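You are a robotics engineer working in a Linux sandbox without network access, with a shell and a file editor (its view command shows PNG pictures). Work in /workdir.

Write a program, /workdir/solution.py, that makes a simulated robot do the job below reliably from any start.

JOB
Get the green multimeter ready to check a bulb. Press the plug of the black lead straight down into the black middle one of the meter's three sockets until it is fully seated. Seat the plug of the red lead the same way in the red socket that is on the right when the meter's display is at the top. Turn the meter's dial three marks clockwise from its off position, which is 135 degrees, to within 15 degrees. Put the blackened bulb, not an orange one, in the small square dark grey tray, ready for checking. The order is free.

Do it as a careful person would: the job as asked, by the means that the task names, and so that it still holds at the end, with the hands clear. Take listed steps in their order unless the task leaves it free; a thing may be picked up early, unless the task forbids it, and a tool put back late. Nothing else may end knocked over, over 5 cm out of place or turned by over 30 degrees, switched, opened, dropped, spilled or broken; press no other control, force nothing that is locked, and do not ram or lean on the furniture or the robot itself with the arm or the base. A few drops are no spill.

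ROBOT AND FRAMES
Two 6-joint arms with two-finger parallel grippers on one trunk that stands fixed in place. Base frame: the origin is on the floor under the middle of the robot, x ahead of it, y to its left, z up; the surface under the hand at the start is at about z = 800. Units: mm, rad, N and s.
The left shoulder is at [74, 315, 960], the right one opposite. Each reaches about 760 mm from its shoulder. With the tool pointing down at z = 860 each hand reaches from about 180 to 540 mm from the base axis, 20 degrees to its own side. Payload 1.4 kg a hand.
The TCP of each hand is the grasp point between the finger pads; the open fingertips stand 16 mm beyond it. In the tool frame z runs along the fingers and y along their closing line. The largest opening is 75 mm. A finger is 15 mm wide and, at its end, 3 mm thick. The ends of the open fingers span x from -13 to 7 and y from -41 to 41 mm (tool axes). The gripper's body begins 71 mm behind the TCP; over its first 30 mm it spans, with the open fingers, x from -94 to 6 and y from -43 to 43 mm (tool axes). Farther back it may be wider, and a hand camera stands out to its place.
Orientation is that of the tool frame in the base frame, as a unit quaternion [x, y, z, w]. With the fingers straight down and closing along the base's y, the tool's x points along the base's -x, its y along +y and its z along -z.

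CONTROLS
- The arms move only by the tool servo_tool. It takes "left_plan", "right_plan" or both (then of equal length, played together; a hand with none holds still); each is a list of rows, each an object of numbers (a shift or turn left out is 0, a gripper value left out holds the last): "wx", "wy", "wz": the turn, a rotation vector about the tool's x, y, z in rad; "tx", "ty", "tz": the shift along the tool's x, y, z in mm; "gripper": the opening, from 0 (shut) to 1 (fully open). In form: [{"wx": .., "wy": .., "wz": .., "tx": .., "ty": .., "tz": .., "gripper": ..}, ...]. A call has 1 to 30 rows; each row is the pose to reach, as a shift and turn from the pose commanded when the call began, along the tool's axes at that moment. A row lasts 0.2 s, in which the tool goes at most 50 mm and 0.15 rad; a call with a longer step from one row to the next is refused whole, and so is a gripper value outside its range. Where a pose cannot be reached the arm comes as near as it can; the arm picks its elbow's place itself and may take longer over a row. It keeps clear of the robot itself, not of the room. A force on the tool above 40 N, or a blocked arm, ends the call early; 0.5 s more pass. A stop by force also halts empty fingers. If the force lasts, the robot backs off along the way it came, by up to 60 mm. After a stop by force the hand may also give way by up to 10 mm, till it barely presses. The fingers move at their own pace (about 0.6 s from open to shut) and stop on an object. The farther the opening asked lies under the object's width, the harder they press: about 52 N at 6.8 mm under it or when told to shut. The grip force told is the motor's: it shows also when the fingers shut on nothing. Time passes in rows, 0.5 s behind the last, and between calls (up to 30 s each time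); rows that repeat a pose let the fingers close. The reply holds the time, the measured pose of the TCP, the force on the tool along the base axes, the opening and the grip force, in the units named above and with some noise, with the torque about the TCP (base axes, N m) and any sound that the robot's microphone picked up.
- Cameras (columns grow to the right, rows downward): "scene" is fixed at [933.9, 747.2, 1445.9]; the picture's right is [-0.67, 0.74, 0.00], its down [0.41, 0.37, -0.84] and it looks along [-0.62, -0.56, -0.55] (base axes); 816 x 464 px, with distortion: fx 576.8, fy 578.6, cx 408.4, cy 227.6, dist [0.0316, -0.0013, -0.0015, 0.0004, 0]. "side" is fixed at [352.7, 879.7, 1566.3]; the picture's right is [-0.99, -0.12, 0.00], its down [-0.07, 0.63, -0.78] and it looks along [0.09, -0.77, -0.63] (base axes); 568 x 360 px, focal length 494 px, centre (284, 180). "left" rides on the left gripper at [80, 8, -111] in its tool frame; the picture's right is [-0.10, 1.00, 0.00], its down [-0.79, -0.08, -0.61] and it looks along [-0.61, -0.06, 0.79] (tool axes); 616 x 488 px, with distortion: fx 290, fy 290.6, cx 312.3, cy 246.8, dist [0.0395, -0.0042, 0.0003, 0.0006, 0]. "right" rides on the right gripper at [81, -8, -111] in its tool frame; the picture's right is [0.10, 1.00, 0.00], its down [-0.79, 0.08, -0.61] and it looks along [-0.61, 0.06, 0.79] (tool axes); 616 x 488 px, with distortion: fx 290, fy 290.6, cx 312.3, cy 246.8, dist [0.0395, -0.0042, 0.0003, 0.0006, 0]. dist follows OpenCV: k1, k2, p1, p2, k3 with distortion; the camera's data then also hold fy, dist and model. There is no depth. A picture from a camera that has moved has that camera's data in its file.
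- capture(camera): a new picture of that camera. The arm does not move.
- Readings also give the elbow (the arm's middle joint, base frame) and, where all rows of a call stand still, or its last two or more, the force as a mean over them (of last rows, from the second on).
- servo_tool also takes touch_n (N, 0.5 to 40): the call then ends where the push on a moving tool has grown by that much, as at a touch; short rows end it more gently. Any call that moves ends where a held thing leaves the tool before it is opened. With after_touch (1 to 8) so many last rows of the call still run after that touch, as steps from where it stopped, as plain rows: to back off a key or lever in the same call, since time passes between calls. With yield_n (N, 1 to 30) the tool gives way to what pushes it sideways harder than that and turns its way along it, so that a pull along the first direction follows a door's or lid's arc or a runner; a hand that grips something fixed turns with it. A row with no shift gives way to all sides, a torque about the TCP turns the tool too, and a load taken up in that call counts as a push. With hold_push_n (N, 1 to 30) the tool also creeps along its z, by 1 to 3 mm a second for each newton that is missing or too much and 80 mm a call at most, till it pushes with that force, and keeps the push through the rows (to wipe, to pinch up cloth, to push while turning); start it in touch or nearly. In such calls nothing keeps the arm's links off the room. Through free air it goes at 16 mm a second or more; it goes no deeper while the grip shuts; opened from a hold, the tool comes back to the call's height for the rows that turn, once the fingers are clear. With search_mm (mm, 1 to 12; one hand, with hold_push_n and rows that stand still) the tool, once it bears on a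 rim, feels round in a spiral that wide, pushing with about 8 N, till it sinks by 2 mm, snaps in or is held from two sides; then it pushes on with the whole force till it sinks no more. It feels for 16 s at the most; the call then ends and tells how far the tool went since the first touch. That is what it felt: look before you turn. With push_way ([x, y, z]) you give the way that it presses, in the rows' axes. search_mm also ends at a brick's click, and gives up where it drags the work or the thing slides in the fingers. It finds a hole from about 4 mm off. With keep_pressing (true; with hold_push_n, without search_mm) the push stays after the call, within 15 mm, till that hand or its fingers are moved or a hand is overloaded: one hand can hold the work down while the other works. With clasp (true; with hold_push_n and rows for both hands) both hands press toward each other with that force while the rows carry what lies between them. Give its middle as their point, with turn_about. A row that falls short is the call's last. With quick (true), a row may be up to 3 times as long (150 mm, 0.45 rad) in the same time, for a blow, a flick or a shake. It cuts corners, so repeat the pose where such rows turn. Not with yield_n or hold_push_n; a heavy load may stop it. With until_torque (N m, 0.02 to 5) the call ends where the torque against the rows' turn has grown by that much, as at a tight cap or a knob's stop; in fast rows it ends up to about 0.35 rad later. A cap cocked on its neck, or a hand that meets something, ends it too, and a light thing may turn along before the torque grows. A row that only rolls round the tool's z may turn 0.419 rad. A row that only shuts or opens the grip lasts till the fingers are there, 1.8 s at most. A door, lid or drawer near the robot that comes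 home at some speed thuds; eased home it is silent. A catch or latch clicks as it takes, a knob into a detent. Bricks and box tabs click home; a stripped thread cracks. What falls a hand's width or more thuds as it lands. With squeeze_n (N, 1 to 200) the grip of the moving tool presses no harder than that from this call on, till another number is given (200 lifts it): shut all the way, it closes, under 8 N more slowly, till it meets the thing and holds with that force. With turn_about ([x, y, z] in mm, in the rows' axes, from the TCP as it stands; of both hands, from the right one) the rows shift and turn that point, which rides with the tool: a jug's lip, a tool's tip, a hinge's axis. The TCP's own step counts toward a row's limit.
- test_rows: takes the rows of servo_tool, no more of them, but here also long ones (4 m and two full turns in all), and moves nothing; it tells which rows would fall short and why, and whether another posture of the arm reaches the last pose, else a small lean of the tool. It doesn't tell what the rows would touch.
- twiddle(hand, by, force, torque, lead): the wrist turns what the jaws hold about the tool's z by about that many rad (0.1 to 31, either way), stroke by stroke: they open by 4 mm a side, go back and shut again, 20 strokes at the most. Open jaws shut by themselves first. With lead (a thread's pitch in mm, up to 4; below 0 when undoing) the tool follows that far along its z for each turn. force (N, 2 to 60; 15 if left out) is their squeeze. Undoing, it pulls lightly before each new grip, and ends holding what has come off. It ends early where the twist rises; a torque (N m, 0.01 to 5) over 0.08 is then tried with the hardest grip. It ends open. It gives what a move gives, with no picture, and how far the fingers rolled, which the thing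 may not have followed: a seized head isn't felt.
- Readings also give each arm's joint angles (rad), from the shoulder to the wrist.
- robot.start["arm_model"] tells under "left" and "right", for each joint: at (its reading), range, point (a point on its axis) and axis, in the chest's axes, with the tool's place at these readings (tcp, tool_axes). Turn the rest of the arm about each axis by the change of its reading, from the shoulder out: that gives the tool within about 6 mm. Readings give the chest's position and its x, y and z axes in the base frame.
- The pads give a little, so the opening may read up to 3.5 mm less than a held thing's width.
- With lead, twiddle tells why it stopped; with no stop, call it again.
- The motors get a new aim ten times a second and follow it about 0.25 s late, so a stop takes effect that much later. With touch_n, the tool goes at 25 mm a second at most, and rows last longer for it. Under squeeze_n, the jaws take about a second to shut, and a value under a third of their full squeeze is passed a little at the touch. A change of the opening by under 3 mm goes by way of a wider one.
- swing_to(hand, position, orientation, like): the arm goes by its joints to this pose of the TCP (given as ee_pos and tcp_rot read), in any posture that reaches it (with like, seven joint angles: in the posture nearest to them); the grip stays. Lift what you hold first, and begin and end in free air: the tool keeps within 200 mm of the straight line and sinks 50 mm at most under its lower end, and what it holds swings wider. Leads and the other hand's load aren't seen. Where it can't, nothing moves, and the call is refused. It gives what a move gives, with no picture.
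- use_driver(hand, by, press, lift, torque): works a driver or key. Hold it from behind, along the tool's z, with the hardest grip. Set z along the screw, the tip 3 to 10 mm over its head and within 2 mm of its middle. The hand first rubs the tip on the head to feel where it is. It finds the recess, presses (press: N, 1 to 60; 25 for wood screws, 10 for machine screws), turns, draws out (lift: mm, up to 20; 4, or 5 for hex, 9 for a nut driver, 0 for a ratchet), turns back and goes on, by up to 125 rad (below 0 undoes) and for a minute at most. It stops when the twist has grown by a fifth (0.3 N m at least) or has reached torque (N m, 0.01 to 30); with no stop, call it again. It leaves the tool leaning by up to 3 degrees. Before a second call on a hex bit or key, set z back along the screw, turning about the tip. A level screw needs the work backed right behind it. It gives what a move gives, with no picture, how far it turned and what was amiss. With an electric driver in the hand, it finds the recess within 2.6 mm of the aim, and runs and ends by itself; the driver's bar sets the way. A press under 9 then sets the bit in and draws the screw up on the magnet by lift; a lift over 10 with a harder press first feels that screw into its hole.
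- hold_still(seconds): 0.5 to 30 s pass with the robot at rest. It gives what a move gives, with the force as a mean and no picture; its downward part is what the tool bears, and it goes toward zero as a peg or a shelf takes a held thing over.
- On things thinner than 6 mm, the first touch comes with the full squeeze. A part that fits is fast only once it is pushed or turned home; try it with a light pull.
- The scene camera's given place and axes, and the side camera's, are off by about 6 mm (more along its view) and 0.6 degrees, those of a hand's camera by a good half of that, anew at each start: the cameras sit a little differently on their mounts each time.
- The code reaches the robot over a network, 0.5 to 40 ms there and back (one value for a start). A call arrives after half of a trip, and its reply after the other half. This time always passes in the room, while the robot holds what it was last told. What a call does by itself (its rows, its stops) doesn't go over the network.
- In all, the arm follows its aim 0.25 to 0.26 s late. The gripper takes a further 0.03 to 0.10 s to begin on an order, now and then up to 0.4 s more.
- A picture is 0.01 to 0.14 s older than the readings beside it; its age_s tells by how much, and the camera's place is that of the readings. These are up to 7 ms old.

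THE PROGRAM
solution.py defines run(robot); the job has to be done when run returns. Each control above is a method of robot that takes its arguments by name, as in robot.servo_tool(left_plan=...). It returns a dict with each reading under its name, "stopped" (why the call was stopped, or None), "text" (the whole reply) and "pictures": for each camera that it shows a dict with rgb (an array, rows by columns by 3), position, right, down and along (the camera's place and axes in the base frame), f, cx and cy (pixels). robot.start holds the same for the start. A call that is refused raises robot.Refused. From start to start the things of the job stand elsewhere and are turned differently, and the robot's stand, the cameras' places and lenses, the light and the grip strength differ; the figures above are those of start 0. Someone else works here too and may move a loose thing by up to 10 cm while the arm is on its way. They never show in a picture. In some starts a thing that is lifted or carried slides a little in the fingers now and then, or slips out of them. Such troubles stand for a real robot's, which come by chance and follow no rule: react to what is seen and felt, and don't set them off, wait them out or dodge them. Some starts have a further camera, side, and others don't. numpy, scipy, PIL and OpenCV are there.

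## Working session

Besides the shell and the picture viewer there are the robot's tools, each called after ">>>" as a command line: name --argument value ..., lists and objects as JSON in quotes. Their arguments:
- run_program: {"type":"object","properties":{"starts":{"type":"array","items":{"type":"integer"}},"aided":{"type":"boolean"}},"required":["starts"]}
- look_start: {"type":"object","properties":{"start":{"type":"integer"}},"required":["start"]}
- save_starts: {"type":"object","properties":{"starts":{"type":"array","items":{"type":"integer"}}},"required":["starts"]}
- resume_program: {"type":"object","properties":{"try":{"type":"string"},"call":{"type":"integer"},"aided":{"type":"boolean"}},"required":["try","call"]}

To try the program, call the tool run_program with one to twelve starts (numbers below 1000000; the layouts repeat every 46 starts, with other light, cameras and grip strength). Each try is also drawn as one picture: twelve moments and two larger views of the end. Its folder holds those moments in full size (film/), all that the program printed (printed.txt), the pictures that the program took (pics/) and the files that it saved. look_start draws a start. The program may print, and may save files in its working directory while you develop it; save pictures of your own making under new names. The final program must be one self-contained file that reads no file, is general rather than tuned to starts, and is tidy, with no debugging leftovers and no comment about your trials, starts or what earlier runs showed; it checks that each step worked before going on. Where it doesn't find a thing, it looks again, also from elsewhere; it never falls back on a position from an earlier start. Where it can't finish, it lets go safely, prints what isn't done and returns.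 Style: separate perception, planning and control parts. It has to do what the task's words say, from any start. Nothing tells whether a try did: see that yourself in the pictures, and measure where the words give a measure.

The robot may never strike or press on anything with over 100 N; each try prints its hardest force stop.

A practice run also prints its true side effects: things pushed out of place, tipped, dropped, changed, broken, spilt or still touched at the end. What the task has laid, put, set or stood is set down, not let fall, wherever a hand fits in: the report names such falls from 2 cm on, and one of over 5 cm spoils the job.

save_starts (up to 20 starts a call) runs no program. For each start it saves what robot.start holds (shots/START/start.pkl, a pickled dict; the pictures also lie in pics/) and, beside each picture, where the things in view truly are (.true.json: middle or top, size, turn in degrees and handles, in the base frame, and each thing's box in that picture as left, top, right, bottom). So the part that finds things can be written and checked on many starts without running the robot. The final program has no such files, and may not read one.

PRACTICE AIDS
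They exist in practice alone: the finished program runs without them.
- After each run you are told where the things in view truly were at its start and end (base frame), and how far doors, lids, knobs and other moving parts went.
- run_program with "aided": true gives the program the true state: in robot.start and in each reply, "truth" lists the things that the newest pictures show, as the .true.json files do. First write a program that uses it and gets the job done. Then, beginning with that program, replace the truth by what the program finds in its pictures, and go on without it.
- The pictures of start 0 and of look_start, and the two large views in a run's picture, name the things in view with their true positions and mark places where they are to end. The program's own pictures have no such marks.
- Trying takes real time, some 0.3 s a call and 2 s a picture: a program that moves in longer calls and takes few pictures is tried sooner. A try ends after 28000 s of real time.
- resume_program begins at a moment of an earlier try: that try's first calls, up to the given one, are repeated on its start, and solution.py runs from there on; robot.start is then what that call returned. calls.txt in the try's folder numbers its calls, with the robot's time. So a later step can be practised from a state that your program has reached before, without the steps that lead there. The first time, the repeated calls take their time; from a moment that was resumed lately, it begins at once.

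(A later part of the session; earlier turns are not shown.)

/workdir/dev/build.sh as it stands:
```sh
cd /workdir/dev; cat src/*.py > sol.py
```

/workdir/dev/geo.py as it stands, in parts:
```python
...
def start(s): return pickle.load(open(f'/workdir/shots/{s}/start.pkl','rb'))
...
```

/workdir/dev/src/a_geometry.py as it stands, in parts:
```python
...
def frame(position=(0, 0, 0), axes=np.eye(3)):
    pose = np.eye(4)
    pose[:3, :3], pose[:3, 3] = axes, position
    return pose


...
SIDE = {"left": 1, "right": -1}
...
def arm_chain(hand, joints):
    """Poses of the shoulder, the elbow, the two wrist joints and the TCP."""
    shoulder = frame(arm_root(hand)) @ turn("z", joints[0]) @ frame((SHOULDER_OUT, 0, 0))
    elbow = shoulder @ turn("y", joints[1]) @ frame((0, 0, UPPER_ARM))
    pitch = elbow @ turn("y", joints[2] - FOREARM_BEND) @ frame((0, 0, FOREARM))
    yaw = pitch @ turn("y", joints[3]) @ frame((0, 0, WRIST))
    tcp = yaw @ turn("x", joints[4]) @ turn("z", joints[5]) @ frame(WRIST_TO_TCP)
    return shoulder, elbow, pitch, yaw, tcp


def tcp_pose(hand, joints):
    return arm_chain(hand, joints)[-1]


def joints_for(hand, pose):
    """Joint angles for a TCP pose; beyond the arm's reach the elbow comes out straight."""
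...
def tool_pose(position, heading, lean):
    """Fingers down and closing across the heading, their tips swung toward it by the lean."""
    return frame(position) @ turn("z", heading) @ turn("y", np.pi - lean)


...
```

```bash
cd /workdir/dev; cat src/b_view.py
```

```text
# ======================================================================================
# Perception
# ======================================================================================

WOOD = np.array([150.0, 120.0, 92.0])  # pictures are balanced so that the bench has this colour


class View:
    """One picture with its lens, the camera's pose and maps of the colours in it."""

    def __init__(self, picture, pose=None):
        self.rgb = np.asarray(picture["rgb"])
        self.focal = np.array([picture["f"], picture.get("fy", picture["f"])], float)
        self.centre = np.array([picture["cx"], picture["cy"]], float) - 0.5
        self.distortion = np.asarray(picture.get("dist", np.zeros(5)), float)
        if pose is None:
            axes = np.c_[picture["right"], picture["down"], picture["along"]]
            pose = frame(picture["position"], Rotation.from_matrix(axes).as_matrix())
        self.pose = pose
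        self.clear = np.ones(self.rgb.shape[:2], np.float32)  # 0 where the robot is in the way
        self._blurred = {}

    @property
    def eye(self):
        return self.pose[:3, 3]

    def depth(self, points):
        return (points - self.eye) @ self.pose[:3, 2]

    def pixels(self, points):
        local = (points - self.eye) @ self.pose[:3, :3]
        x, y = (local[..., i] / np.maximum(local[..., 2], 1.0) for i in (0, 1))
        k1, k2, p1, p2, k3 = self.distortion
        r2 = np.minimum(x * x + y * y, 4.0)
        gain = 1 + r2 * (k1 + r2 * (k2 + r2 * k3)) + np.clip(2 * (p1 * y + p2 * x), -0.1, 0.1)
        return np.stack([x * gain + p2 * r2, y * gain + p1 * r2], -1) * self.focal + self.centre

    def rays(self, pixels):
        seen = ideal = (np.asarray(pixels, float) - self.centre) / self.focal
        for _ in range(4):
            r2 = (ideal**2).sum(-1, keepdims=True)
            ideal = seen / (1 + r2 * (self.distortion[0] + r2 * self.distortion[1]))
        return np.concatenate([ideal, np.ones_like(r2)], -1) @ self.pose[:3, :3].T

    def on_level(self, pixels, height):
        """Where the rays of these pixels meet a level plane."""
        rays = self.rays(pixels)
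        return self.eye + rays * (height - self.eye[2]) / np.minimum(rays[..., 2:], -1e-3)

    def hide(self, points, margin=2):
        """Mark the convex outline of these points as covered by the robot."""
        points = points[self.depth(points) > 20]
        if len(points) >= 3:
            hull = cv2.convexHull(np.rint(self.pixels(points)).astype(np.int32))
            cv2.fillConvexPoly(self.clear, hull, 0)
            cv2.polylines(self.clear, [hull], True, 0, 2 * margin)

    @cached_property
    def balanced(self):
        """The picture, smoothed a little, with the bench's wood as the colour reference."""
        image = cv2.GaussianBlur(self.rgb.astype(np.float32), (0, 0), 0.7)
        grid = np.mgrid[:image.shape[1]:5, :image.shape[0]:5].reshape(2, -1).T
        grid = grid[in_work_area(self.on_level(grid, BENCH_Z), 100)]
        r, g, b = image[grid[:, 1], grid[:, 0]].T
        woody = (r > 1.12 * b) & (g > b) & (r > g) & (r < 1.7 * g) & (r > 60)
        wood = np.median(np.c_[r, g, b][woody], 0) if woody.sum() > 30 else WOOD
        return image * (WOOD / wood).astype(np.float32)

    @cached_property
    def shade(self):
        """Images whose value falls across an edge, going out of a region of that colour."""
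        r, g, b = cv2.split(self.balanced)
        light = (r + g + b) / 3
        return {"red": (r - g) / 18, "green": (g - (r + b) / 2) / 7, "blue": b / 12,
                "light": light / 6, "black": -light / 6}

    @cached_property
    def colour(self):
        """How surely each pixel has a colour, from 0 to 1."""
        r, g, b = cv2.split(self.balanced)
        green = ramp((g - r) / (g + r + 10), 0.08, 0.2)
        grey = ramp((b + 10) / (r + 10), 0.74, 0.88) * (1 - green)
        return {
            "red": ramp((r - g) / (r + g + 20), 0.19, 0.31) * ramp((b + 5) / (g + 5), 0.65, 0.8),
            "black": ramp(np.maximum(r, g), 105, 70) * ramp((r - g) / (r + g + 20), 0.3, 0.2)
            * (1 - green),
            "blue": ramp((b - r) / (b + r + 20), 0.06, 0.11) * ramp(b, 70, 110) * (1 - green),
            "dull": grey * ramp(g, 150, 125), "green": green, "grey": grey}

    def blurred(self, colour, blur):
        """A colour's map without the robot in it, blurred by so many pixels."""
        if (colour, blur) not in self._blurred:
            self._blurred[colour, blur] = cv2.GaussianBlur(
                self.colour[colour] * self.clear, (0, 0), blur)
        return self._blurred[colour, blur]


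def in_work_area(points, margin=0.0):
    spot = points[..., :2]
    return ((spot > WORK_AREA[0] - margin) & (spot < WORK_AREA[1] + margin)).all(-1)


def sample(image, pixels):
    """Values of an image at pixel positions, 0 outside it."""
    flat = np.asarray(pixels, np.float32).reshape(len(pixels), -1, 2)
    values = cv2.remap(image, flat[..., 0], flat[..., 1], cv2.INTER_LINEAR)
    return values.reshape(pixels.shape[:-1] + image.shape[2:])


def maximise(score, trials, rounds=6, count=250):
    """Cross-entropy search, begun with these trials; score takes trials and the round."""
    random = np.random.default_rng(0)
    for stage in range(rounds):
        values = score(trials, stage)
        best = trials[np.argsort(-values)[:count // 10]]
        fresh = random.multivariate_normal(best[:8].mean(0), 1.2 * np.cov(best.T), count)
        trials = np.vstack([best[:3], fresh])
    return best[0], values.max()


# --- Fitting a shape's edges -----------------------------------------------------------

Outline = namedtuple("Outline", "points along outward shade")
Fit = namedtuple("Fit", "pose spread matched share")  # spread: covariance in the thing's frame


def outline_of(pieces):
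    """One outline from pieces of (points, directions along, directions outward, shade)."""
    return Outline(*(np.concatenate([np.broadcast_to(p[i], p[0].shape) for p in pieces])
                     for i in range(3)), np.concatenate([[p[3]] * len(p[0]) for p in pieces]))


def find_edges(view, pose, outline, reach):
    """Look across an outline for the picture's edges, up to reach pixels away.

    Gives the edges' pixels and normals, where one was found and where one could be seen."""
    start = view.pixels(place(pose, outline.points))
    along, outward = (view.pixels(place(pose, outline.points + 0.2 * way)) - start
                      for way in (outline.along, outline.outward))
    normal = unit(along[:, ::-1] * [1, -1])
    normal *= np.sign((normal * outward).sum(1, keepdims=True))
    steps = np.arange(-reach - 1.5, reach + 1.6, 0.5)
    probes = start[:, None] + steps[:, None] * normal[:, None]
    profile = np.zeros(probes.shape[:2])
    for name in set(outline.shade):
        profile[outline.shade == name] = sample(view.shade[name], probes[outline.shade == name])
    clear = sample(view.clear, probes) > 0.99
    clear = clear[:, :-4] & clear[:, 4:]
    fall, steps = (profile[:, :-4] - profile[:, 4:]) * clear, steps[2:-2]
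    peaks = (fall[:, 1:-1] >= fall[:, :-2]) & (fall[:, 1:-1] >= fall[:, 2:])
    at = (fall[:, 1:-1] * peaks * np.exp(-0.5 * (steps[1:-1] / reach)**2)).argmax(1)
    rows = np.arange(len(at))
    before, peak, after = (fall[rows, at + i] for i in range(3))
    offset = steps[at + 1] + 0.25 * (before - after) / np.minimum(before - 2 * peak + after, -1e-6)
    found = (peak > 1) & peaks[rows, at]
    return start + (offset * found)[:, None] * normal, normal, found, clear[:, len(steps) // 2]


def fit_edges(views, pose, outline_from, leeway, reaches, expected=None):
    """Move a shape until its outline lies on the edges in the views.

    outline_from gives the outline for an eye in the shape's frame; leeway is how far the
    shape may plausibly be from the expected pose, along and about its own axes (or that
    covariance)."""
    expected = pose if expected is None else expected
    stiffness = inv(leeway if np.ndim(leeway) == 2 else np.diag(np.square(leeway)))
    nudge = np.array([0.01] * 3 + [1e-4] * 3)
    nudges = screw(np.vstack([np.zeros(6), np.diag(nudge)]))
    for reach in reaches:
        outlines = [outline_from(place(inv(pose), view.eye)) for view in views]
        edges = [find_edges(view, pose, line, reach) for view, line in zip(views, outlines)]
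        found, visible = (np.concatenate([edge[i] for edge in edges]) for i in (2, 3))
        for _ in range(4):
            misses = np.hstack([((view.pixels(place(pose @ nudges, line.points)) - edge[0])
                                 * edge[1]).sum(-1)
                                for view, line, edge in zip(views, outlines, edges)])
            slopes = (misses[1:] - misses[0]) / nudge[:, None]
            noise = max(0.5, reach / 4)
            weights = found / (noise**2 + misses[0]**2)
            spread = inv((slopes * weights) @ slopes.T + stiffness)
            pull = (slopes * weights) @ misses[0] + stiffness @ unscrew(inv(expected) @ pose)
            pose = pose @ screw(-spread @ pull)
    matched = int((found & (np.abs(misses[0]) < 0.9)).sum())
    return Fit(pose, spread, matched, matched / max(visible.sum(), 1))


# --- The fingers -----------------------------------------------------------------------

# A finger's outline as its own camera sees it, with y counted outward from the pad.
FINGER_INNER = np.array([[6.8, 0, 14.4], [-5.1, 0, 15.5], [-17.8, 0, 1.4], [-40.4, 0, -33.2]])
FINGER_OUTER = np.array([[6, 1.8, 16.6], [6, 7.3, -12.8], [6, 12.4, -25.1], [6, 18.8, -40.2]])


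def finger_outline(opening):
    pieces = []
    for side, (line, way) in product((-1, 1), ((FINGER_INNER, -1), (FINGER_OUTER, 1))):
        line = (line + [0, opening / 2, 0]) * [1, side, 1]
        for start, end in zip(line, line[1:]):
            pieces.append((between(start, end, 10), unit(end - start), [0, side * way, 0], "black"))
    return outline_of(pieces)


def fit_mount(hand, pictures, opening):
    """The pose in which a hand's camera really sits, from where its fingers show."""
    views = [View(picture, camera_mount(hand)) for picture in pictures]
    outline = finger_outline(opening)
    inside, outside = (outline.points + way * outline.outward for way in (-1.2, 1.2))

    def contrast(shifts, _):
        total = 0
        for view in views:
            dark, light = (sample(view.shade["light"], view.pixels(points + shifts[:, None]))
                           for points in (inside, outside))
            total = total + np.clip(light - dark, -1, 4).mean(1)
        return total

    shift, _ = maximise(contrast, np.mgrid[-9:10:1.5, -9:10:1.5, -9:10:1.5].reshape(3, -1).T)
    fit = fit_edges(views, frame(shift), lambda eye: outline, [4, 4, 4, 0.003, 0.003, 0.003],
                    (3, 2, 2), np.eye(4))
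    return inv(fit.pose) @ camera_mount(hand), fit.share
```

```bash
cd /workdir/dev; cat src/c_things.py
```

```text
# --- Flat things: the meter and the tray -------------------------------------------------

def mark_score(view, marks, poses, blur):
    """For each pose, the weighted share of a thing's marks that show their colour."""
    total = 0
    for colour, weight, points in marks:
        total = total + weight * sample(view.blurred(colour, blur),
                                        view.pixels(place(poses, points))).mean(1)
    return total


def scan_bench(view, marks, height, yaws, pitch=3.0):
    """The level pose at this height where the marks agree best with the view."""
    low, high = WORK_AREA + [[-110], [110]]
    x, y = np.meshgrid(np.arange(low[0], high[0], pitch), np.arange(low[1], high[1], pitch))
    pixels = view.pixels(np.dstack([x, y, np.full_like(x, height)]))
    plans = [cv2.GaussianBlur(sample(view.blurred(colour, 0.5), pixels), (0, 0), 1.0)
             for colour, _, _ in marks]
    half, best = int(115 / pitch), (-np.inf, None)
    for yaw in yaws:
        total = 0
        for plan, (_, weight, points) in zip(plans, marks):
            cells = np.rint(place(turn("z", yaw), points) / pitch).astype(int) + half
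            stamp = np.zeros((2 * half + 1,) * 2, np.float32)
            np.add.at(stamp, (cells[:, 1], cells[:, 0]), weight / len(points))
            total = total + cv2.filter2D(plan, -1, stamp, borderType=cv2.BORDER_CONSTANT)
        at = np.unravel_index(total.argmax(), total.shape)
        if total[at] > best[0]:
            best = total[at], frame((x[at], y[at], height)) @ turn("z", yaw)
    return best[1]


def match_marks(view, marks, guess, shift, tilt):
    """Search near a guess for the pose where the marks agree best; gives it and its score."""
    scale = np.repeat([shift, tilt], 3)
    widest = shift * view.focal[0] / max(view.depth(guess[:3, 3]), 150)

    def score(trials, stage):
        blur = round(max(0.5, 0.4 * widest * 0.62**stage), 1)
        return (mark_score(view, marks, guess @ screw(trials * scale), blur)
                - 0.003 * (trials**2).sum(1))

    best, value = maximise(score, np.random.default_rng(0).normal(size=(1200, 6)) * 0.8, 8, 400)
    return guess @ screw(best * scale), value


METER_MARKS = [
    ("red", 0.25, np.array([b + [x, y, 0] for b in BUTTONS for x in (-4, 4) for y in (-3, 3)])),
    ("red", 0.20, np.vstack([SOCKETS[name] + 4 * ring(6) for name in ("spare", "red")])),
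    ("blue", 0.10, DIAL + 23 * ring(16)),
    ("green", 0.25, np.vstack([between((s * 47, 80, 0), (s * 38, -85, 0), 12) for s in (-1, 1)]
                              + [between((28, y, 0), (-28, y, 0), 5) for y in (-96, 96)])),
    ("grey", 0.20, np.vstack([between((s * 39, 80, 0), (s * 30, -68, 0), 10) for s in (-1, 1)]
                             + [between((25, y, 0), (-25, y, 0), 4) for y in (-89, 16, 38, 87)]))]


def meter_outline(eye):
    """The edges of the meter's face; a raised part shows its foot on the side of the eye."""
    pieces = []

    def add(points, outward, near, far, shade):
        facing = ((eye - points) * outward).sum(1) > 0
        points = np.c_[points[:, :2], np.where(facing, near, far)]
        pieces.append((points, np.cross(UP, outward), outward, shade))

    def add_box(middle, half, counts, *heights_and_shade):
        for axis, side in product((0, 1), (-1, 1)):
            outward, span = side * np.eye(3)[axis], np.eye(3)[1 - axis] * (half[1 - axis] - 1.5)
            add(middle + half[axis] * outward + between(-span, span, counts[axis]), outward,
                *heights_and_shade)

    for name in ("spare", "red"):
        add(SOCKETS[name] + 5.75 * ring(16), ring(16), -0.3, 0.8, "red")
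    for button in BUTTONS:
        add_box(button, (6.65, 4.8), (2, 4), 1.5, 3.0, "red")
    add(DIAL + 24.9 * ring(40), ring(40), 0, 0, "blue")
    add_box(np.array([0, 57.85, 0]), (32.1, 21.05), (7, 10), 0.7, 0.7, "light")
    for start, end, count in (((43.4, 70, 0), (34.3, -76, 0), 24),
                              ((-34.3, -76, 0), (-43.4, 70, 0), 24),
                              ((22, -93.6, 0), (-22, -93.6, 0), 8),
                              ((-30, 92.3, 0), (30, 92.3, 0), 10)):
        add(between(start, end, count), np.cross(unit(np.subtract(end, start)), UP),
            -0.9, 0.2, "green")
    return outline_of(pieces)


def spot_meter(view):
    """The meter's rough pose from anywhere in the view, and how well it matches."""
    guess = scan_bench(view, METER_MARKS, BENCH_Z + METER_HEIGHT, np.arange(0, 360, 6) * DEG)
    return max((match_marks(view, METER_MARKS, guess @ turn("z", yaw), 8, 0.05)
                for yaw in (0, np.pi)), key=lambda match: match[1])


def fit_meter(view, guess, shift=5.0, tilt=0.03):
    """The meter's exact pose near a guess that may be off by about shift and tilt, or None."""
    rough, _ = match_marks(view, METER_MARKS, guess, shift, tilt)
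    fits = [fit_edges([view], start, meter_outline, np.repeat([shift, tilt], 3),
                      (6, 4, 3, 2, 2), guess) for start in (rough, guess)]
    fit = max(fits, key=lambda fit: fit.matched)
    return fit if fit.matched >= 45 and fit.share >= 0.55 else None


POINTER = np.array([-15.0, 0.0, 13.5])  # middle of the white stroke on the dial when it is off


def read_dial(view, meter):
    """How far the dial is turned clockwise from off, or None if its stroke does not show."""
    angles = np.arange(-15, 196) * DEG
    poses = meter @ screw(np.c_[np.tile(DIAL, (len(angles), 1)), np.outer(-angles, UP)])
    stroke = POINTER + between((-4, 0, 0), (4, 0, 0), 7)
    on, left, right = (sample(view.shade["light"], view.pixels(place(poses, stroke + [0, y, 0])))
                       for y in (0, -2.6, 2.6))
    contrast = (on - np.maximum(left, right)).mean(1)
    return angles[contrast.argmax()] if contrast.max() > 8 else None


def square(half, height, count):
    side = between((half, -0.8 * half, height), (half, 0.8 * half, height), count)
    return np.vstack([place(turn("z", k * np.pi / 2), side) for k in range(4)])


TRAY_HALF, TRAY_HEIGHT, TRAY_FLOOR = 55.0, 20.0, 3.0
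TRAY_MARKS = [("dull", 0.7, square(48, 0, 8)), ("dull", 0.3, np.vstack([square(32, 0, 4), square(12, 0, 2)])),
              ("dull", -0.8, square(68, 0, 10))]


def spot_tray(view):
    """The pose of the tray's middle, and how well it matches."""
    guess = scan_bench(view, TRAY_MARKS, BENCH_Z + TRAY_HEIGHT / 2, np.arange(0, 90, 6) * DEG)
    return match_marks(view, TRAY_MARKS, guess, 3, 0.02)


# --- Small things: the plugs and the bulb ------------------------------------------------

def silhouette_score(view, colour, poses, balls, blur):
    """For each pose, how well a chain of balls (x, y, z, radius) fills a patch of colour."""
    centres = place(poses, balls[:, :3])
    sideways = unit(np.cross(centres[0, 0] - view.eye, view.pose[:3, 1]))
    spokes = ring(10)[:, :2] @ [sideways, unit(np.cross(centres[0, 0] - view.eye, sideways))]
    gap = 1.2 + 1.3 * view.depth(centres[0, 0]) / view.focal[0]
    inner = centres[:, :, None] + 0.6 * balls[:, 3, None, None] * spokes
    outer = centres[:, :, None] + (balls[:, 3, None, None] + gap) * spokes
    plane = np.linalg.svd(spokes)[2][:2].T.astype(np.float32)
    flat_outer, flat_centres = (p.astype(np.float32) @ plane for p in (outer, centres))
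    free = np.ones(outer.shape[:3], bool)
    for i, radius in enumerate(balls[:, 3]):
        free &= ((flat_outer - flat_centres[:, i, None, None])**2).sum(-1) > (radius + 0.8 * gap)**2
    image = view.blurred(colour, blur)
    spill = (sample(image, view.pixels(outer)) * free).sum((1, 2)) / free.sum((1, 2))
    return sample(image, view.pixels(inner)).mean((1, 2)) - spill


def thick_spots(view, colour, height, radius, limit=12):
    """Points at this height that lie in a patch of colour about twice the radius wide."""
    patch = (view.blurred(colour, 0.5) > 0.45).astype(np.uint8)
    room = cv2.GaussianBlur(cv2.distanceTransform(patch, cv2.DIST_L2, 5), (0, 0), 0.6)
    rows, columns = np.nonzero((room >= cv2.dilate(room, np.ones((5, 5)))) & (room > 1.4))
    points = view.on_level(np.c_[columns, rows], height)
    size = room[rows, columns] * view.depth(points) / view.focal[0] / radius
    spots = []
    for i in np.argsort(np.abs(size - 1.05)):
        if (0.65 < size[i] < 1.7 and in_work_area(points[i])
                and all(norm(points[i] - other) > 2 * radius for other in spots)):
            spots.append(points[i])
    return spots


PLUG_BALLS = np.array([[0, 0, 17.5, 5.0], [0, 0, 23, 4.8], [0, 0, 28.5, 5.0], [8, 0, TAIL_HEIGHT, 3.6],
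                       [14, 0, TAIL_HEIGHT, 3.2], [19.5, 0, TAIL_HEIGHT, 2.8], [26, 0, TAIL_HEIGHT, 1.6]])
PLUG_HEAD = np.array([0.0, 0.0, 25.0])


def plug_outline(eye):
    """The silhouette of a plug's barrel and tail, about its head."""
    eye = eye + PLUG_HEAD
    parts = [(np.array([0, 0, PIN_LENGTH]), np.array([0, 0, PLUG_HEIGHT]), (BARREL_RADIUS,) * 2),
             (np.array([0, 0, TAIL_HEIGHT]), np.array([TAIL_LENGTH, 0, TAIL_HEIGHT]), TAIL_RADII)]
    points, along, outward = [], [], []
    for index, (start, end, radii) in enumerate(parts):
        across = unit(np.cross(end - start, eye - start))
        lines = [(between(start + s * radii[0] * across, end + s * radii[1] * across, 12),
                  np.tile(unit(end - start), (12, 1)), np.tile(s * across, (12, 1)))
                 for s in (-1, 1)]
        if index == 0:
            near = ring(20) @ unit(eye * [1, 1, 0]) > 0
            for middle, spokes in ((start, ring(20)[near]), (end, ring(20)[~near])):
                lines.append((middle + (BARREL_RADIUS - 0.3) * spokes, np.cross(UP, spokes),
                              spokes + unit(2 * middle - start - end)))
        p, a, o = (np.vstack(column) for column in zip(*lines))
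        start, end, radii = parts[1 - index]
        offsets = between(start, end, 12)[None] - p[:, None]
        apart = norm(np.cross(offsets, unit(p - eye)[:, None]), axis=2) - np.linspace(*radii, 12)
        keep = apart.min(1) > 0.8
        points.append(p[keep] - PLUG_HEAD), along.append(a[keep]), outward.append(o[keep])
    return np.vstack(points), np.vstack(along), np.vstack(outward)


def fit_plug(views, colour, guess, leeway, reaches=(3, 2, 2), expected=None):
    """The plug's exact pose near a guess; the leeway is that of its head."""
    head = frame(PLUG_HEAD)
    fit = fit_edges(views, guess @ head, lambda eye: outline_of([(*plug_outline(eye), colour)]),
                    leeway, reaches, None if expected is None else expected @ head)
    return fit._replace(pose=fit.pose @ inv(head))


def match_standing_plug(view, colour, head):
    """The pose of a plug standing on its pin with its head near this point, and its score."""
    def poses(trials):
        result = np.tile(np.eye(4), (len(trials), 1, 1))
        result[:, :3, :3] = Rotation.from_euler("ZYX", trials[:, 2:]).as_matrix()
        result[:, :3, 3] = head + np.c_[trials[:, :2], np.zeros(len(trials))]
        return result @ frame(-PLUG_HEAD)

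    def score(trials, stage):
        return (silhouette_score(view, colour, poses(trials), PLUG_BALLS, 0.5)
                - 0.5 * (trials[:, 3:]**2).sum(1))

    trials = np.array([[x, y, yaw * DEG, 0, 0] for x in (-3, 0, 3) for y in (-3, 0, 3)
                       for yaw in range(0, 360, 15)])
    first = trials[score(trials, 0).argmax()]
    scatter = np.random.default_rng(0).normal(size=(150, 5)) * [2, 2, 0.2, 0.08, 0.08]
    best, value = maximise(score, first + scatter, 4, 120)
    return poses(best[None])[0], value
```

```bash
cd /workdir/dev; cat src/d_calibration.py; cat src/f_control.py; cat x4.py; cat rec.py; cat geo.py; cat sheet.py
```

```text
# --- Where the hands really are ----------------------------------------------------------

class Calibration:
    """Kalman filter over each arm's errors and the meter's place, fed by sightings of the meter.

    An arm's errors are six joint offsets and a shift; they wander a little as it moves."""

    ARM = {"left": slice(0, 9), "right": slice(9, 18)}
    METER = slice(18, 21)
    ARM_DOUBT = np.array([0.015, 0.015, 0.02, 0.04, 0.04, 0.06, 1.0, 1.0, 1.0])
    ARM_WANDER = np.array([0.001, 0.0015, 0.002, 0.005, 0.005, 0.005, 0.4, 0.4, 0.4])

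    def __init__(self):
        self.state = np.zeros(21)
        self.spread = np.diag(np.r_[self.ARM_DOUBT, self.ARM_DOUBT, 0, 0, 0]**2)
        self.sightings = {hand: 0 for hand in SIDE}

    def tool(self, hand, joints, state=None):
        """The true pose of the TCP at these joint readings."""
        errors = (self.state if state is None else state)[self.ARM[hand]]
        return frame(errors[6:]) @ tcp_pose(hand, joints + errors[:6])

    def joints(self, hand, pose):
        """The joint readings at which the TCP truly has this pose."""
        errors = self.state[self.ARM[hand]]
        return joints_for(hand, frame(-errors[6:]) @ pose) - errors[:6]

    def meter(self, state=None):
        x, y, yaw = (self.state if state is None else state)[self.METER]
        return frame((x, y, BENCH_Z + METER_HEIGHT)) @ turn("z", yaw)

    def doubt_meter(self, shift, pose=None):
        """The meter may have moved by about this much; pose is where it now seems to be."""
        self.spread[self.METER, self.METER] += np.diag(np.square([shift, shift, shift / 150]))
        if pose is not None:
            self.state[self.METER] = *pose[:2, 3], bearing(pose[:, 0])

    def observe(self, hand, joints, meter_in_tool, noise):
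        def miss(state):
            return unscrew(inv(self.meter(state)) @ self.tool(hand, joints, state) @ meter_in_tool)

        self.spread[self.ARM[hand], self.ARM[hand]] += np.diag(self.ARM_WANDER**2)
        noise = noise + np.diag(np.square([0.1] * 3 + [0.001] * 3))
        state = self.state
        for _ in range(3):
            slopes = np.array([miss(state + step) - miss(state)
                               for step in np.eye(21) * 1e-5]).T / 1e-5
            surprise = slopes @ (state - self.state) - miss(state)
            if surprise @ inv(slopes @ self.spread @ slopes.T + noise) @ surprise > 60:
                self.doubt_meter(15)
            gain = self.spread @ slopes.T @ inv(slopes @ self.spread @ slopes.T + noise)
            state = self.state + gain @ surprise
        self.state = state
        self.spread = self.spread - gain @ slopes @ self.spread
        self.spread = (self.spread + self.spread.T) / 2
        self.sightings[hand] += 1


# ======================================================================================
# Control
# ======================================================================================

class Setback(Exception):
    """A step did not work out."""


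class Arm:
    """One arm, moved in true poses."""

    ROW_KEYS = ("tx", "ty", "tz", "wx", "wy", "wz")
    # How far each joint's aim can move before friction lets the joint follow.
    STICTION = np.array([0.0035, 0.017, -0.015, 0.010, 0.007, 0.007])

    def __init__(self, robot, hand, calibration, readings):
        self.robot, self.hand, self.calibration, self.readings = robot, hand, calibration, readings
        self.mount = camera_mount(hand)
        self.aim = self.joints

    @property
    def joints(self):
        axes = Rotation.from_quat(self.readings[self.hand + "_tcp_rot"]).as_matrix()
        return joints_for(self.hand, frame(self.readings[self.hand + "_ee_pos"], axes))

    @property
    def pose(self):
        return self.calibration.tool(self.hand, self.joints)

    @property
    def opening(self):
        return self.readings[self.hand + "_gripper_width"]

    def reaches(self, pose, margin=0.04):
        joints = self.calibration.joints(self.hand, pose)
        return bool(((joints > JOINT_LOW + margin) & (joints < JOINT_HIGH - margin)).all())

    def play(self, path, openings=None, **options):
        """Run through these joint aims; gives whether the arm went through with them."""
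        openings = [None] * len(path) if openings is None else np.broadcast_to(openings, len(path))
        for first in range(0, len(path), 30):
            origin, rows = inv(tcp_pose(self.hand, self.aim)), []
            for joints, opening in zip(path[first:first + 30], openings[first:]):
                self.aim = np.clip(joints, JOINT_LOW - 0.04, JOINT_HIGH)
                step = unscrew(origin @ tcp_pose(self.hand, self.aim))
                rows.append(dict(zip(self.ROW_KEYS, step.tolist())))
                if opening is not None:
                    rows[-1]["gripper"] = float(opening / OPEN)
            reply = self.robot.servo_tool(**{self.hand + "_plan": rows}, **options)
            self.readings.update(reply)
            cut_short = reply["stopped"] or "out of reach" in reply["text"]
            if cut_short or "hold_push_n" in options:
                self.aim = self.joints
            if cut_short:
                return False
        return True

    def route(self, goal, stride, straight):
        """Joint aims from the present aim to a pose, at most stride apart."""
        first, last = self.aim, self.calibration.joints(self.hand, goal)
        start = self.calibration.tool(self.hand, first)

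        def waypoint(share):
            pose = start @ screw(share * unscrew(inv(start) @ goal))
            if straight:
                return self.calibration.joints(self.hand, pose)
            joints = first + share * (last - first)
            swung = self.calibration.tool(self.hand, joints)
            level = self.calibration.joints(self.hand, raised(swung, pose[2, 3] - swung[2, 3]))
            return np.clip(level, JOINT_LOW, JOINT_HIGH)

        for count in range(1, 200):
            path = [waypoint(share) for share in np.arange(1, count + 1) / count]
            poses = [tcp_pose(self.hand, joints) for joints in [first] + path]
            steps = np.array([unscrew(inv(a) @ b) for a, b in zip(poses, poses[1:])])
            if (norm(steps.reshape(-1, 2, 3), axis=2) < [stride, min(0.14, stride / 120)]).all():
                break
        return path

    def move(self, goal, stride=35.0, straight=False, opening=None, **options):
        return self.play(self.route(goal, stride, straight), opening, **options)

    def shiver(self, joints, strength=1.6, count=10):
        """Aims that swing ever less about these joints, so that friction leaves no offset."""
        return [joints + self.STICTION * strength * (-1)**i * (1 - i / count)
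                for i in range(count + 1)]

    def settle(self, goal, tolerance=0.8, tries=4, strength=1.6):
        """Come to rest on a nearby pose in free air; gives the distance that remains."""
        for _ in range(tries):
            path = self.route(goal, 12, True)
            self.play(path + self.shiver(path[-1], strength))
            self.aim = self.aim + 0.8 * (self.joints - self.aim)
            miss = norm(self.pose[:3, 3] - goal[:3, 3])
            if miss < tolerance:
                break
        return miss

    def grip(self, squeeze):
        """Shut the fingers on what is between them; gives the opening that is left."""
        self.play([self.aim] * 7, 0, squeeze_n=squeeze)
        return self.opening

    def open(self, opening=OPEN):
        self.play([self.aim] * 3, opening)

    def picture(self):
        return self.robot.capture(camera=self.hand)["pictures"][self.hand]
class X:
    def __init__(s,robot):
        s.robot=robot; s.cal=Calibration(); s.rd=dict(robot.start)
        s.arms={h:Arm(robot,h,s.cal,s.rd) for h in SIDE}
        for a in s.arms.values(): a.move(raised(a.pose,40)); s.park(a)
        P,sc=spot_meter(View(robot.capture(camera='scene')['pictures']['scene'])); s.cal.doubt_meter(12,P); note('meter',P[:3,3],sc)
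        for h in('right','left'):
            a=s.arms[h]; s.goview(a,s.cal.meter()[:3,3],0,210); p=a.picture(); a.mount,sh=fit_mount(h,[p,robot.start['pictures'][h]],75); note('mount',sh); s.look(a,p)
            if h=='right': s.park(a)
    def park(s,a): a.move(tool_pose([290,380*SIDE[a.hand],960],0.3*SIDE[a.hand],0.2))
    def goview(s,a,target,dh,dist,lean=-5,zmin=900):
        for ln in range(lean,65,3):
            T=tool_pose((0,0,0),bearing(target-arm_root(a.hand))+dh*DEG,ln*DEG); T[:3,3]=target-T[:3,:3]@(np.array([-.3,0,.95])*dist+[80,0,-111]); T[2,3]=max(T[2,3],zmin)
            if a.reaches(T,.08): return a.move(T)
    def look(s,a,p=None):
        v=View(p or a.picture(),a.pose@a.mount)
        for b in s.arms.values():
            for part in hand_parts(b.hand,b.opening): v.hide(place(b.pose,part),1)
        f=fit_meter(v,s.cal.meter(),*((5,.03) if s.cal.sightings[a.hand] else (14,.08)))
        if f:
            note('meter fit',a.hand,f.matched,f.share,deg6(inv(s.cal.meter())@f.pose))
            s.cal.observe(a.hand,a.joints,inv(a.pose)@f.pose,f.spread); v.pose=a.pose@a.mount
        keep(pose=v.pose,tool=a.pose,meter=s.cal.meter())
        return v
    def plug(s,v,col):
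        best=[]
        for sp in thick_spots(v,col,825,5):
            P,sc=match_standing_plug(v,col,sp)
            if sc>.7: f=fit_plug([v],col,P,[4,4,1.5,.1,.1,.3]); best.append((sc+f.share,f))
        sc,f=max(best,key=lambda b:b[0]); note('plug',col,sc,deg6(f.pose)); return f
    def pick(s,a,col,lean):
        s.goview(a,np.array([530,260,820]),0,260); f=s.plug(s.look(a),col)
        s.goview(a,f.pose[:3,3]+[0,0,20],0,190,zmin=885); f=s.plug(s.look(a),col)
        def grasp(P):
            rad=bearing(P[:3,3]-arm_root(a.hand)); hd=rad+wrap(2*(bearing(P[:,0])-rad))/2
            return tool_pose(place(P,[0,0,25])-7*np.sin(lean)*np.array([np.cos(hd),np.sin(hd),0])+[0,0,-5.5+6.8*np.sin(lean)+15*np.cos(lean)],hd,lean)
        a.move(raised(grasp(f.pose),50),opening=36); a.settle(raised(grasp(f.pose),25),2,1)
        v=s.look(a); P,sc=match_standing_plug(v,col,place(f.pose,PLUG_HEAD)); f=fit_plug([v],col,P,f.spread+np.diag([2,2,1,.03,.03,.03])**2,expected=f.pose); note('pre',sc,f.share,deg6(f.pose))
        note('settle',a.settle(grasp(f.pose)))
        v=s.look(a); f=fit_plug([v],col,f.pose,f.spread+np.diag([1,1,1,.02,.02,.02])**2,(5,3,2,2)); note('at',f.share,deg6(f.pose),'in tool',deg6(inv(a.pose)@f.pose)[:3])
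        note('grip',a.grip(200)); s.look(a)
        return inv(a.pose)@f.pose
def run(robot):
    x=X(robot); a=x.arms['left']; b=x.arms['right']
    for col in('black','red'):
        H=x.pick(a,col,25*DEG); G=a.pose
        a.move(raised(G,60),12,True); v=x.look(a); f=fit_plug([v],col,a.pose@H,[2,2,2,.1,.1,.1],(6,4,3,2,2)); note('held',f.share,f.matched,deg6(inv(a.pose@H)@f.pose),a.opening); H=inv(a.pose)@f.pose
        S=lambda:place(x.cal.meter(),SOCKETS[col]); rad=bearing(S()-arm_root('left'))
        yaw=rad+(0 if H[0,0]<0 else np.pi)
        goal=lambda h:frame(S()+[0,0,h])@turn('z',yaw)@inv(H)
        a.move(goal(25),20); a.settle(goal(10))
        hd=bearing(S()-arm_root('right')); T=tool_pose(S()-115*np.array([np.cos(hd),np.sin(hd),0])+[0,0,45],hd,25*DEG); note('reach',b.reaches(T)); b.move(T)
        for k in range(2):
            V=[x.look(a),x.look(b)]; f=fit_plug(V,col,a.pose@H,[2,2,2,.1,.1,.1],(4,3,2,2)); note('hover',f.share,f.matched,deg6(inv(a.pose@H)@f.pose),a.opening); keep(plug=f.pose); H=inv(a.pose)@f.pose
            note('settle',a.settle(goal(7 if k==0 else 4),.6))
        down=(-a.pose[2,:3]).tolist()
        a.play([a.aim]*10,hold_push_n=20,search_mm=4,push_way=down); note('pushed',deg6(inv(frame(S())@turn('z',yaw))@a.pose@H),x.rd['left_contact_force'])
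        V=[x.look(a),x.look(b)]; f=fit_plug(V,col,a.pose@H,[2,2,2,.1,.1,.1],(4,3,2,2)); note('seated',f.share,f.matched,deg6(inv(frame(S())@turn('z',yaw))@f.pose)); keep(plug=f.pose)
        a.open(22); a.move(raised(a.pose,60),12,True); x.look(a); x.look(b); x.park(b); a.open()


import pickle, sys, time, traceback
class Rec:
    def __init__(s,robot):
        s.r=robot; s.start=robot.start; s.Refused=robot.Refused; s.log=[]; s.job=None; s.out=open('out.txt','w')
    def __getattr__(s,n):
        f=getattr(s.r,n)
        def g(**k):
            out=f(**k); s.log.append((n,k,out))
            if n!='capture':
                extra=[l for l in out['text'].split('\n') if not l.startswith(('left_','right_','chest','clock','left joints','right joints'))]
                if extra: note('   reply',*extra)
            return out
        return g
    def save(s): pickle.dump([('start',{},s.start)]+s.log,open('log.pkl','wb')); s.out.close()
def note(*a):
    np.set_printoptions(suppress=True,precision=1,linewidth=200)
    print(len(REC.log),*[round(float(x),2) if isinstance(x,(float,np.floating)) else x for x in a],file=REC.out)
def keep(**k): REC.log[-1][2].setdefault('dbg',{}).update(k)
def deg6(T): return unscrew(T)/[1,1,1,DEG,DEG,DEG]
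_run=run
def run(robot):
    global REC
    REC=Rec(robot)
    try: _run(REC)
    except Exception: note(traceback.format_exc()); raise
    finally: REC.save()
import numpy as np, cv2, pickle, json, os
from scipy.spatial.transform import Rotation as Rot
def project(p,P):
    P=np.asarray(P,float)
    d=P-np.asarray(p['position'])
    z=d@np.asarray(p['along']); x=d@np.asarray(p['right'])/z; y=d@np.asarray(p['down'])/z
    k1,k2,p1,p2,k3=p.get('dist',[0]*5)
    r=x*x+y*y; g=1+k1*r+k2*r*r+k3*r**3
    xd=x*g+2*p1*x*y+p2*(r+2*x*x); yd=y*g+p1*(r+2*y*y)+2*p2*x*y
    return np.stack([p['f']*xd+p['cx'],p.get('fy',p['f'])*yd+p['cy']],-1)
def ortho(p,x0,x1,y0,y1,z,s=1.0):
    X,Y=np.meshgrid(np.arange(x1,x0,-s),np.arange(y1,y0,-s),indexing='ij')
    uv=project(p,np.stack([X,Y,np.full_like(X,z,dtype=float)],-1)).astype(np.float32)-0.5
    return cv2.remap(p['rgb'],uv[...,0],uv[...,1],cv2.INTER_CUBIC)
def start(s): return pickle.load(open(f'/workdir/shots/{s}/start.pkl','rb'))
def log(name):
    import glob
    return pickle.load(open(glob.glob(f'/workdir/runs/{name}/log.pkl')[0],'rb'))
def pics(L,cams=('left','right')):
    return [(i,c,p) for i,(n,k,o) in enumerate(L) if n=='capture' for c,p in o['pictures'].items() if c in cams]
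import sys,cv2,numpy as np,pickle
def sheet(ims,cols,out,labels=None):
    h=max(i.shape[0] for i in ims); w=max(i.shape[1] for i in ims)
    rows=(len(ims)+cols-1)//cols
    S=np.zeros((rows*h,cols*w,3),np.uint8)
    for k,i in enumerate(ims):
        i=i.copy()
        if labels: cv2.putText(i,str(labels[k]),(4,16),0,0.55,(0,255,255),2)
        S[k//cols*h:k//cols*h+i.shape[0],k%cols*w:k%cols*w+i.shape[1]]=i
    cv2.imwrite(out,S)
if __name__=='__main__':
    for a in range(0,20,6):
        r=range(a,min(a+6,20))
        sheet([cv2.imread(f'shots/{s}/pics/000_scene.png') for s in r],2,f'dev/sc{a}.png',list(r))
```

```bash
cd /workdir/dev; sed -i 's/yaw = pitch @ turn("y", joints\[3\]) @ frame/yaw = pitch @ turn("y", joints[3] + FOREARM_BEND) @ frame/' src/a_geometry.py; sh build.sh; cat sol.py x4.py rec.py > ../solution.py; python -c "
from sol import *
from geo import *
for s in (0,5,16):
  r=start(s)
  for h in SIDE:
    T=frame(r[h+'_ee_pos'],Rotation.from_quat(r[h+'_tcp_rot']).as_matrix())
    q=joints_for(h,T); print(np.round(q,3),r[h+'_joint angles'],np.abs(tcp_pose(h,q)-T).max())
T=tool_pose([500,100,850],-.3,.5); print(np.abs(tcp_pose('left',joints_for('left',T))-T).max())
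"
```

```text
[ 0.814  0.447  1.614  1.068 -0.011  0.808] [-0.813, 0.447, 0.0, 1.614, 1.068, 1.581, -0.808] 5.684341886080802e-14
[-0.004  0.468  1.628  1.045 -0.006 -0.006] [-0.005, 0.468, 0.0, 1.63, 1.044, 1.564, -0.005] 1.1368683772161603e-13
[ 0.005  0.466  1.629  1.048 -0.006  0.005] [-0.005, 0.466, 0.0, 1.628, 1.049, 1.578, -0.005] 5.684341886080802e-14
[-0.004  0.466  1.631  1.042 -0.008 -0.006] [-0.003, 0.466, 0.0, 1.63, 1.044, 1.562, -0.005] 1.1368683772161603e-13
[-0.004  0.466  1.627  1.049 -0.006  0.002] [0.003, 0.466, 0.0, 1.627, 1.049, 1.578, -0.003] 5.684341886080802e-14
[-0.004  0.466  1.631  1.043 -0.002 -0.004] [-0.003, 0.466, 0.0, 1.63, 1.044, 1.569, -0.003] 1.1368683772161603e-13
1.1368683772161603e-13
```

>>> run_program --starts '[16]' --aided true

```text
start 16: the program ran to its end; ended at 189 s after 93 calls; force stops 1, the hardest at 40 N; side effects: none; picture: runs/008_start16/film.png
truly, at the start (base frame, mm): black lead plug middle [600.0, 315.0, 816.0], turned 104.0 degrees; green multimeter middle [465.0, 57.0, 819.0], turned -88.0 degrees; red lead plug middle [577.0, 196.0, 816.0], turned 67.0 degrees; green multimeter dial middle [448.0, 56.0, 843.0], turned to 0.0 degrees (shut 0.0, open 180.0); blackened bulb middle [530.0, -101.0, 811.0], turned -90.0 degrees; small tray middle [413.0, -239.0, 810.0], turned 28.0 degrees; blue ring lug middle [591.0, -376.0, 803.0], turned -85.0 degrees; relay middle [610.0, -250.0, 820.0], turned -40.0 degrees; green multimeter hold button middle [490.0, 83.0, 840.0], slid to -0.0 (shut 0.0, open 2.0); green ring lug middle [625.0, -364.0, 803.0], turned -89.0 degrees; black bench probe middle [628.0, 266.0, 805.0], turned 174.0 degrees; green multimeter light button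 middle [491.0, 66.0, 840.0], slid to -0.0 (shut 0.0, open 2.0); left bench drawer middle [455.0, 140.0, 684.0], slid to 0.0 (shut 0.0, open 320.0); green multimeter max button middle [491.0, 49.0, 840.0], slid to -0.0 (shut 0.0, open 2.0); yellow ring lug middle [659.0, -352.0, 803.0], turned -93.0 degrees; indicator bulb middle [657.0, 382.0, 811.0], turned -50.0 degrees
truly, at the end (base frame, mm): black lead plug middle [415.0, 28.0, 846.0], turned 142.0 degrees; green multimeter middle [457.0, 57.0, 819.0], turned -88.0 degrees; red lead plug middle [572.0, 181.0, 806.0], turned 51.0 degrees; green multimeter dial middle [440.0, 56.0, 843.0], turned to 0.0 degrees (shut 0.0, open 180.0); blackened bulb middle [530.0, -101.0, 811.0], turned -90.0 degrees; small tray middle [413.0, -239.0, 810.0], turned 28.0 degrees; green multimeter max button middle [483.0, 49.0, 840.0], slid to -0.0 (shut 0.0, open 2.0); green multimeter rel button middle [484.0, 33.0, 840.0], slid to -0.0 (shut 0.0, open 2.0); green multimeter light button middle [482.0, 66.0, 840.0], slid to -0.0 (shut 0.0, open 2.0); green multimeter hold button middle [482.0, 83.0, 840.0], slid to -0.0 (shut 0.0, open 2.0); left bench drawer middle [455.0, 140.0, 684.0], slid to 0.0 (shut 0.0, open 320.0); blown fuse middle [619.0, -63.0, 802.0], turned -30.0 degrees; red bench probe middle [628.0, 156.0, 805.0], turned -175.0 degrees; relay middle [630.0, -120.0, 820.0], turned -76.0 degrees; black bench lead middle [677.0, 137.0, 815.0]; blue ring lug middle [591.0, -376.0, 803.0], turned -85.0 degrees
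truly, parts that move: green multimeter dial turns from 0 (shut) to 180 (open) degrees: 0 at the start, 0 to 0 on the way, 0 at the end; green multimeter hold button slides from 0 (shut) to 2 (open) mm: -0 at the start, -0 to -0 on the way, -0 at the end; green multimeter light button slides from 0 (shut) to 2 (open) mm: -0 at the start, -0 to -0 on the way, -0 at the end; left bench drawer slides from 0 (shut) to 320 (open) mm: 0 at the start, 0 to 0 on the way, 0 at the end; green multimeter max button slides from 0 (shut) to 2 (open) mm: -0 at the start, -0 to -0 on the way, -0 at the end; green multimeter rel button slides from 0 (shut) to 2 (open) mm: -0 at the start, -0 to -0 on the way, -0 at the end
```

```bash
cd /workdir; cut -c1-260 runs/008_start16/out.txt
```

```text
5 meter [463.8  64.4 837.1] 0.38
7 mount 0.93
7 meter fit right 199 0.95 [ 5.8  0.5  1.9 -1.1  1.3 -0.4]
10 mount 0.96
10 meter fit left 187 0.95 [-0.2 -5.6 -1.1 -2.4 -1.5  1.3]
12 meter fit left 131 0.96 [ 1.1  3.1 -3.  -0.1  0.5 -0.2]
12 plug black 1.95 [597.5 309.9 800.1  -0.3   7.7  13.2]
14 plug black 1.87 [596.7 313.7 799.9   1.3   6.5  13.7]
17 pre 0.87 1.0 [596.6 311.1 802.3  -0.4   5.5  13.6]
20 settle 0.54
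21 at 1.0 [595.3 311.5 802.8  -0.2   5.7  13.6] in tool [14.9  0.9 31.7]
22 grip 8.8
25 held 1.0 13 [ 0.2 -0.6 -0.1 -0.2 -0.4 -1.1] 8.8
29 reach True
31 meter fit left 170 0.83 [ 4.   0.8  3.3  0.1 -0.7  0.1]
32 meter fit right 111 0.85 [ 1.7  0.5 -0.4 -0.1  0.1 -0.4]
32 hover 1.05 45 [ 6.4 -0.  -1.6  0.3 -9.6  0.6] 8.8
36 settle 0.96
37 meter fit left 171 0.85 [-0.7 -0.   0.2 -0.2  0.2  0.1]
38 meter fit right 110 0.82 [-1.3  0.1 -0.1 -0.1  0.1  0.2]
38 hover 1.05 41 [-0.2  0.7  0.1  2.8  0.3  2.1] 8.8
42 settle 1.49
43    reply the left tool went since the first touch: [0.6, 0.4, -1.4]
43 pushed [  8.3   0.2  -5.4  -0.8 -11.6  -0.4] [-0.2, 1.7, 9.6]
44 meter fit left 166 0.78 [-1.1 -1.2 -2.8 -0.1  0.5 -0. ]
45 meter fit right 107 0.82 [-1.   0.8 -0.2 -0.   0.1  0.1]
45 seated 0.8 32 [ 10.8   0.1  -3.   -1.6 -13.9  -3. ]
48 meter fit left 70 0.88 [ -4.7 -10.1   2.1   0.1  -0.5  -1.7]
49 meter fit right 122 0.77 [-0.9  0.3 -0.2  0.1 -0.1 -0.1]
53 meter fit left 96 0.96 [-4.3 -1.4 -4.6 -0.2  0.9  0.1]
53 plug red 1.12 [667.8 -23.3 801.4   2.5 -20.2 111.4]
54    reply stops so far: 1, the hardest at 40 N stopped in row 10 (left hand): the force on the tool passed its limit at 40 N (the readings are from after the stop); the commanded pose is now the measured one
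55 plug red 1.06 [597.9 146.4 800.2  12.1  -8.3  -5.9]
56    reply stops so far: 1, the hardest at 40 N
57    reply stops so far: 1, the hardest at 40 N
58 pre 0.41 0.0 [597.9 146.4 800.2  12.1  -8.3  -5.9]
59    reply stops so far: 1, the hardest at 40 N
60    reply stops so far: 1, the hardest at 40 N
61    reply stops so far: 1, the hardest at 40 N
61 settle 0.66
62 at 0.0 [597.9 146.4 800.2  12.1  -8.3  -5.9] in tool [ 9.4  6.  34.8]
63    reply stops so far: 1, the hardest at 40 N
63 grip 0.0
65    reply stops so far: 1, the hardest at 40 N
66 held 0.0 0 [-0.  0.  0. -0. -0.  0.] 0.0
67    reply stops so far: 1, the hardest at 40 N
68    reply stops so far: 1, the hardest at 40 N
69    reply stops so far: 1, the hardest at 40 N
70    reply stops so far: 1, the hardest at 40 N
71    reply stops so far: 1, the hardest at 40 N
71 reach True
72    reply stops so far: 1, the hardest at 40 N
73 meter fit left 196 0.89 [ 1.7  0.3  1.1 -0.3 -0.7 -0.2]
74 meter fit right 98 0.58 [-1.2  0.  -0.6  0.  -0.   0.1]
74 hover 0.03 1 [ 0.7 -1.3  0.9 -0.7 -0.3  0. ] 0.0
75    reply stops so far: 1, the hardest at 40 N
76    reply stops so far: 1, the hardest at 40 N
77    reply stops so far: 1, the hardest at 40 N
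78    reply stops so far: 1, the hardest at 40 N
78 settle 1.79
79 meter fit left 192 0.87 [-0.9  0.3  0.3  0.  -0.2  0.1]
80 meter fit right 114 0.7 [-0.4  0.1 -0.3  0.2 -0.3 -0.1]
80 hover 0.06 2 [ 0.6 -2.3  0.8 -1.3 -0.4  0. ] 0.0
81    reply stops so far: 1, the hardest at 40 N
82    reply stops so far: 1, the hardest at 40 N
83    reply stops so far: 1, the hardest at 40 N
84    reply stops so far: 1, the hardest at 40 N
84 settle 3.61
85    reply the left tool went since the first touch: [2.7, -8.7, 0.0] stops so far: 1, the hardest at 40 N
85 pushed [ 10.8  -3.7 -19.6   0.5  -3.4   0.6] [2.1, -0.5, 9.7]
86 meter fit left 155 0.77 [ 9.3  0.6 -0.8 -0.1 -0.2  1.7]
87 meter fit right 92 0.75 [-1.1  1.   0.6  0.  -0.   0.3]
87 seated 0.34 11 [  2.2   3.9 -19.1  -0.2  -4.6   0.7]
88    reply stops so far: 1, the hardest at 40 N
89    reply stops so far: 1, the hardest at 40 N
90 meter fit left 179 0.84 [-0.5  0.8  1.1  0.  -0.1 -0.1]
91 meter fit right 113 0.73 [-0.5 -0.1 -0.3 -0.2 -0.2  0.1]
92    reply stops so far: 1, the hardest at 40 N
93    reply stops so far: 1, the hardest at 40 N
```

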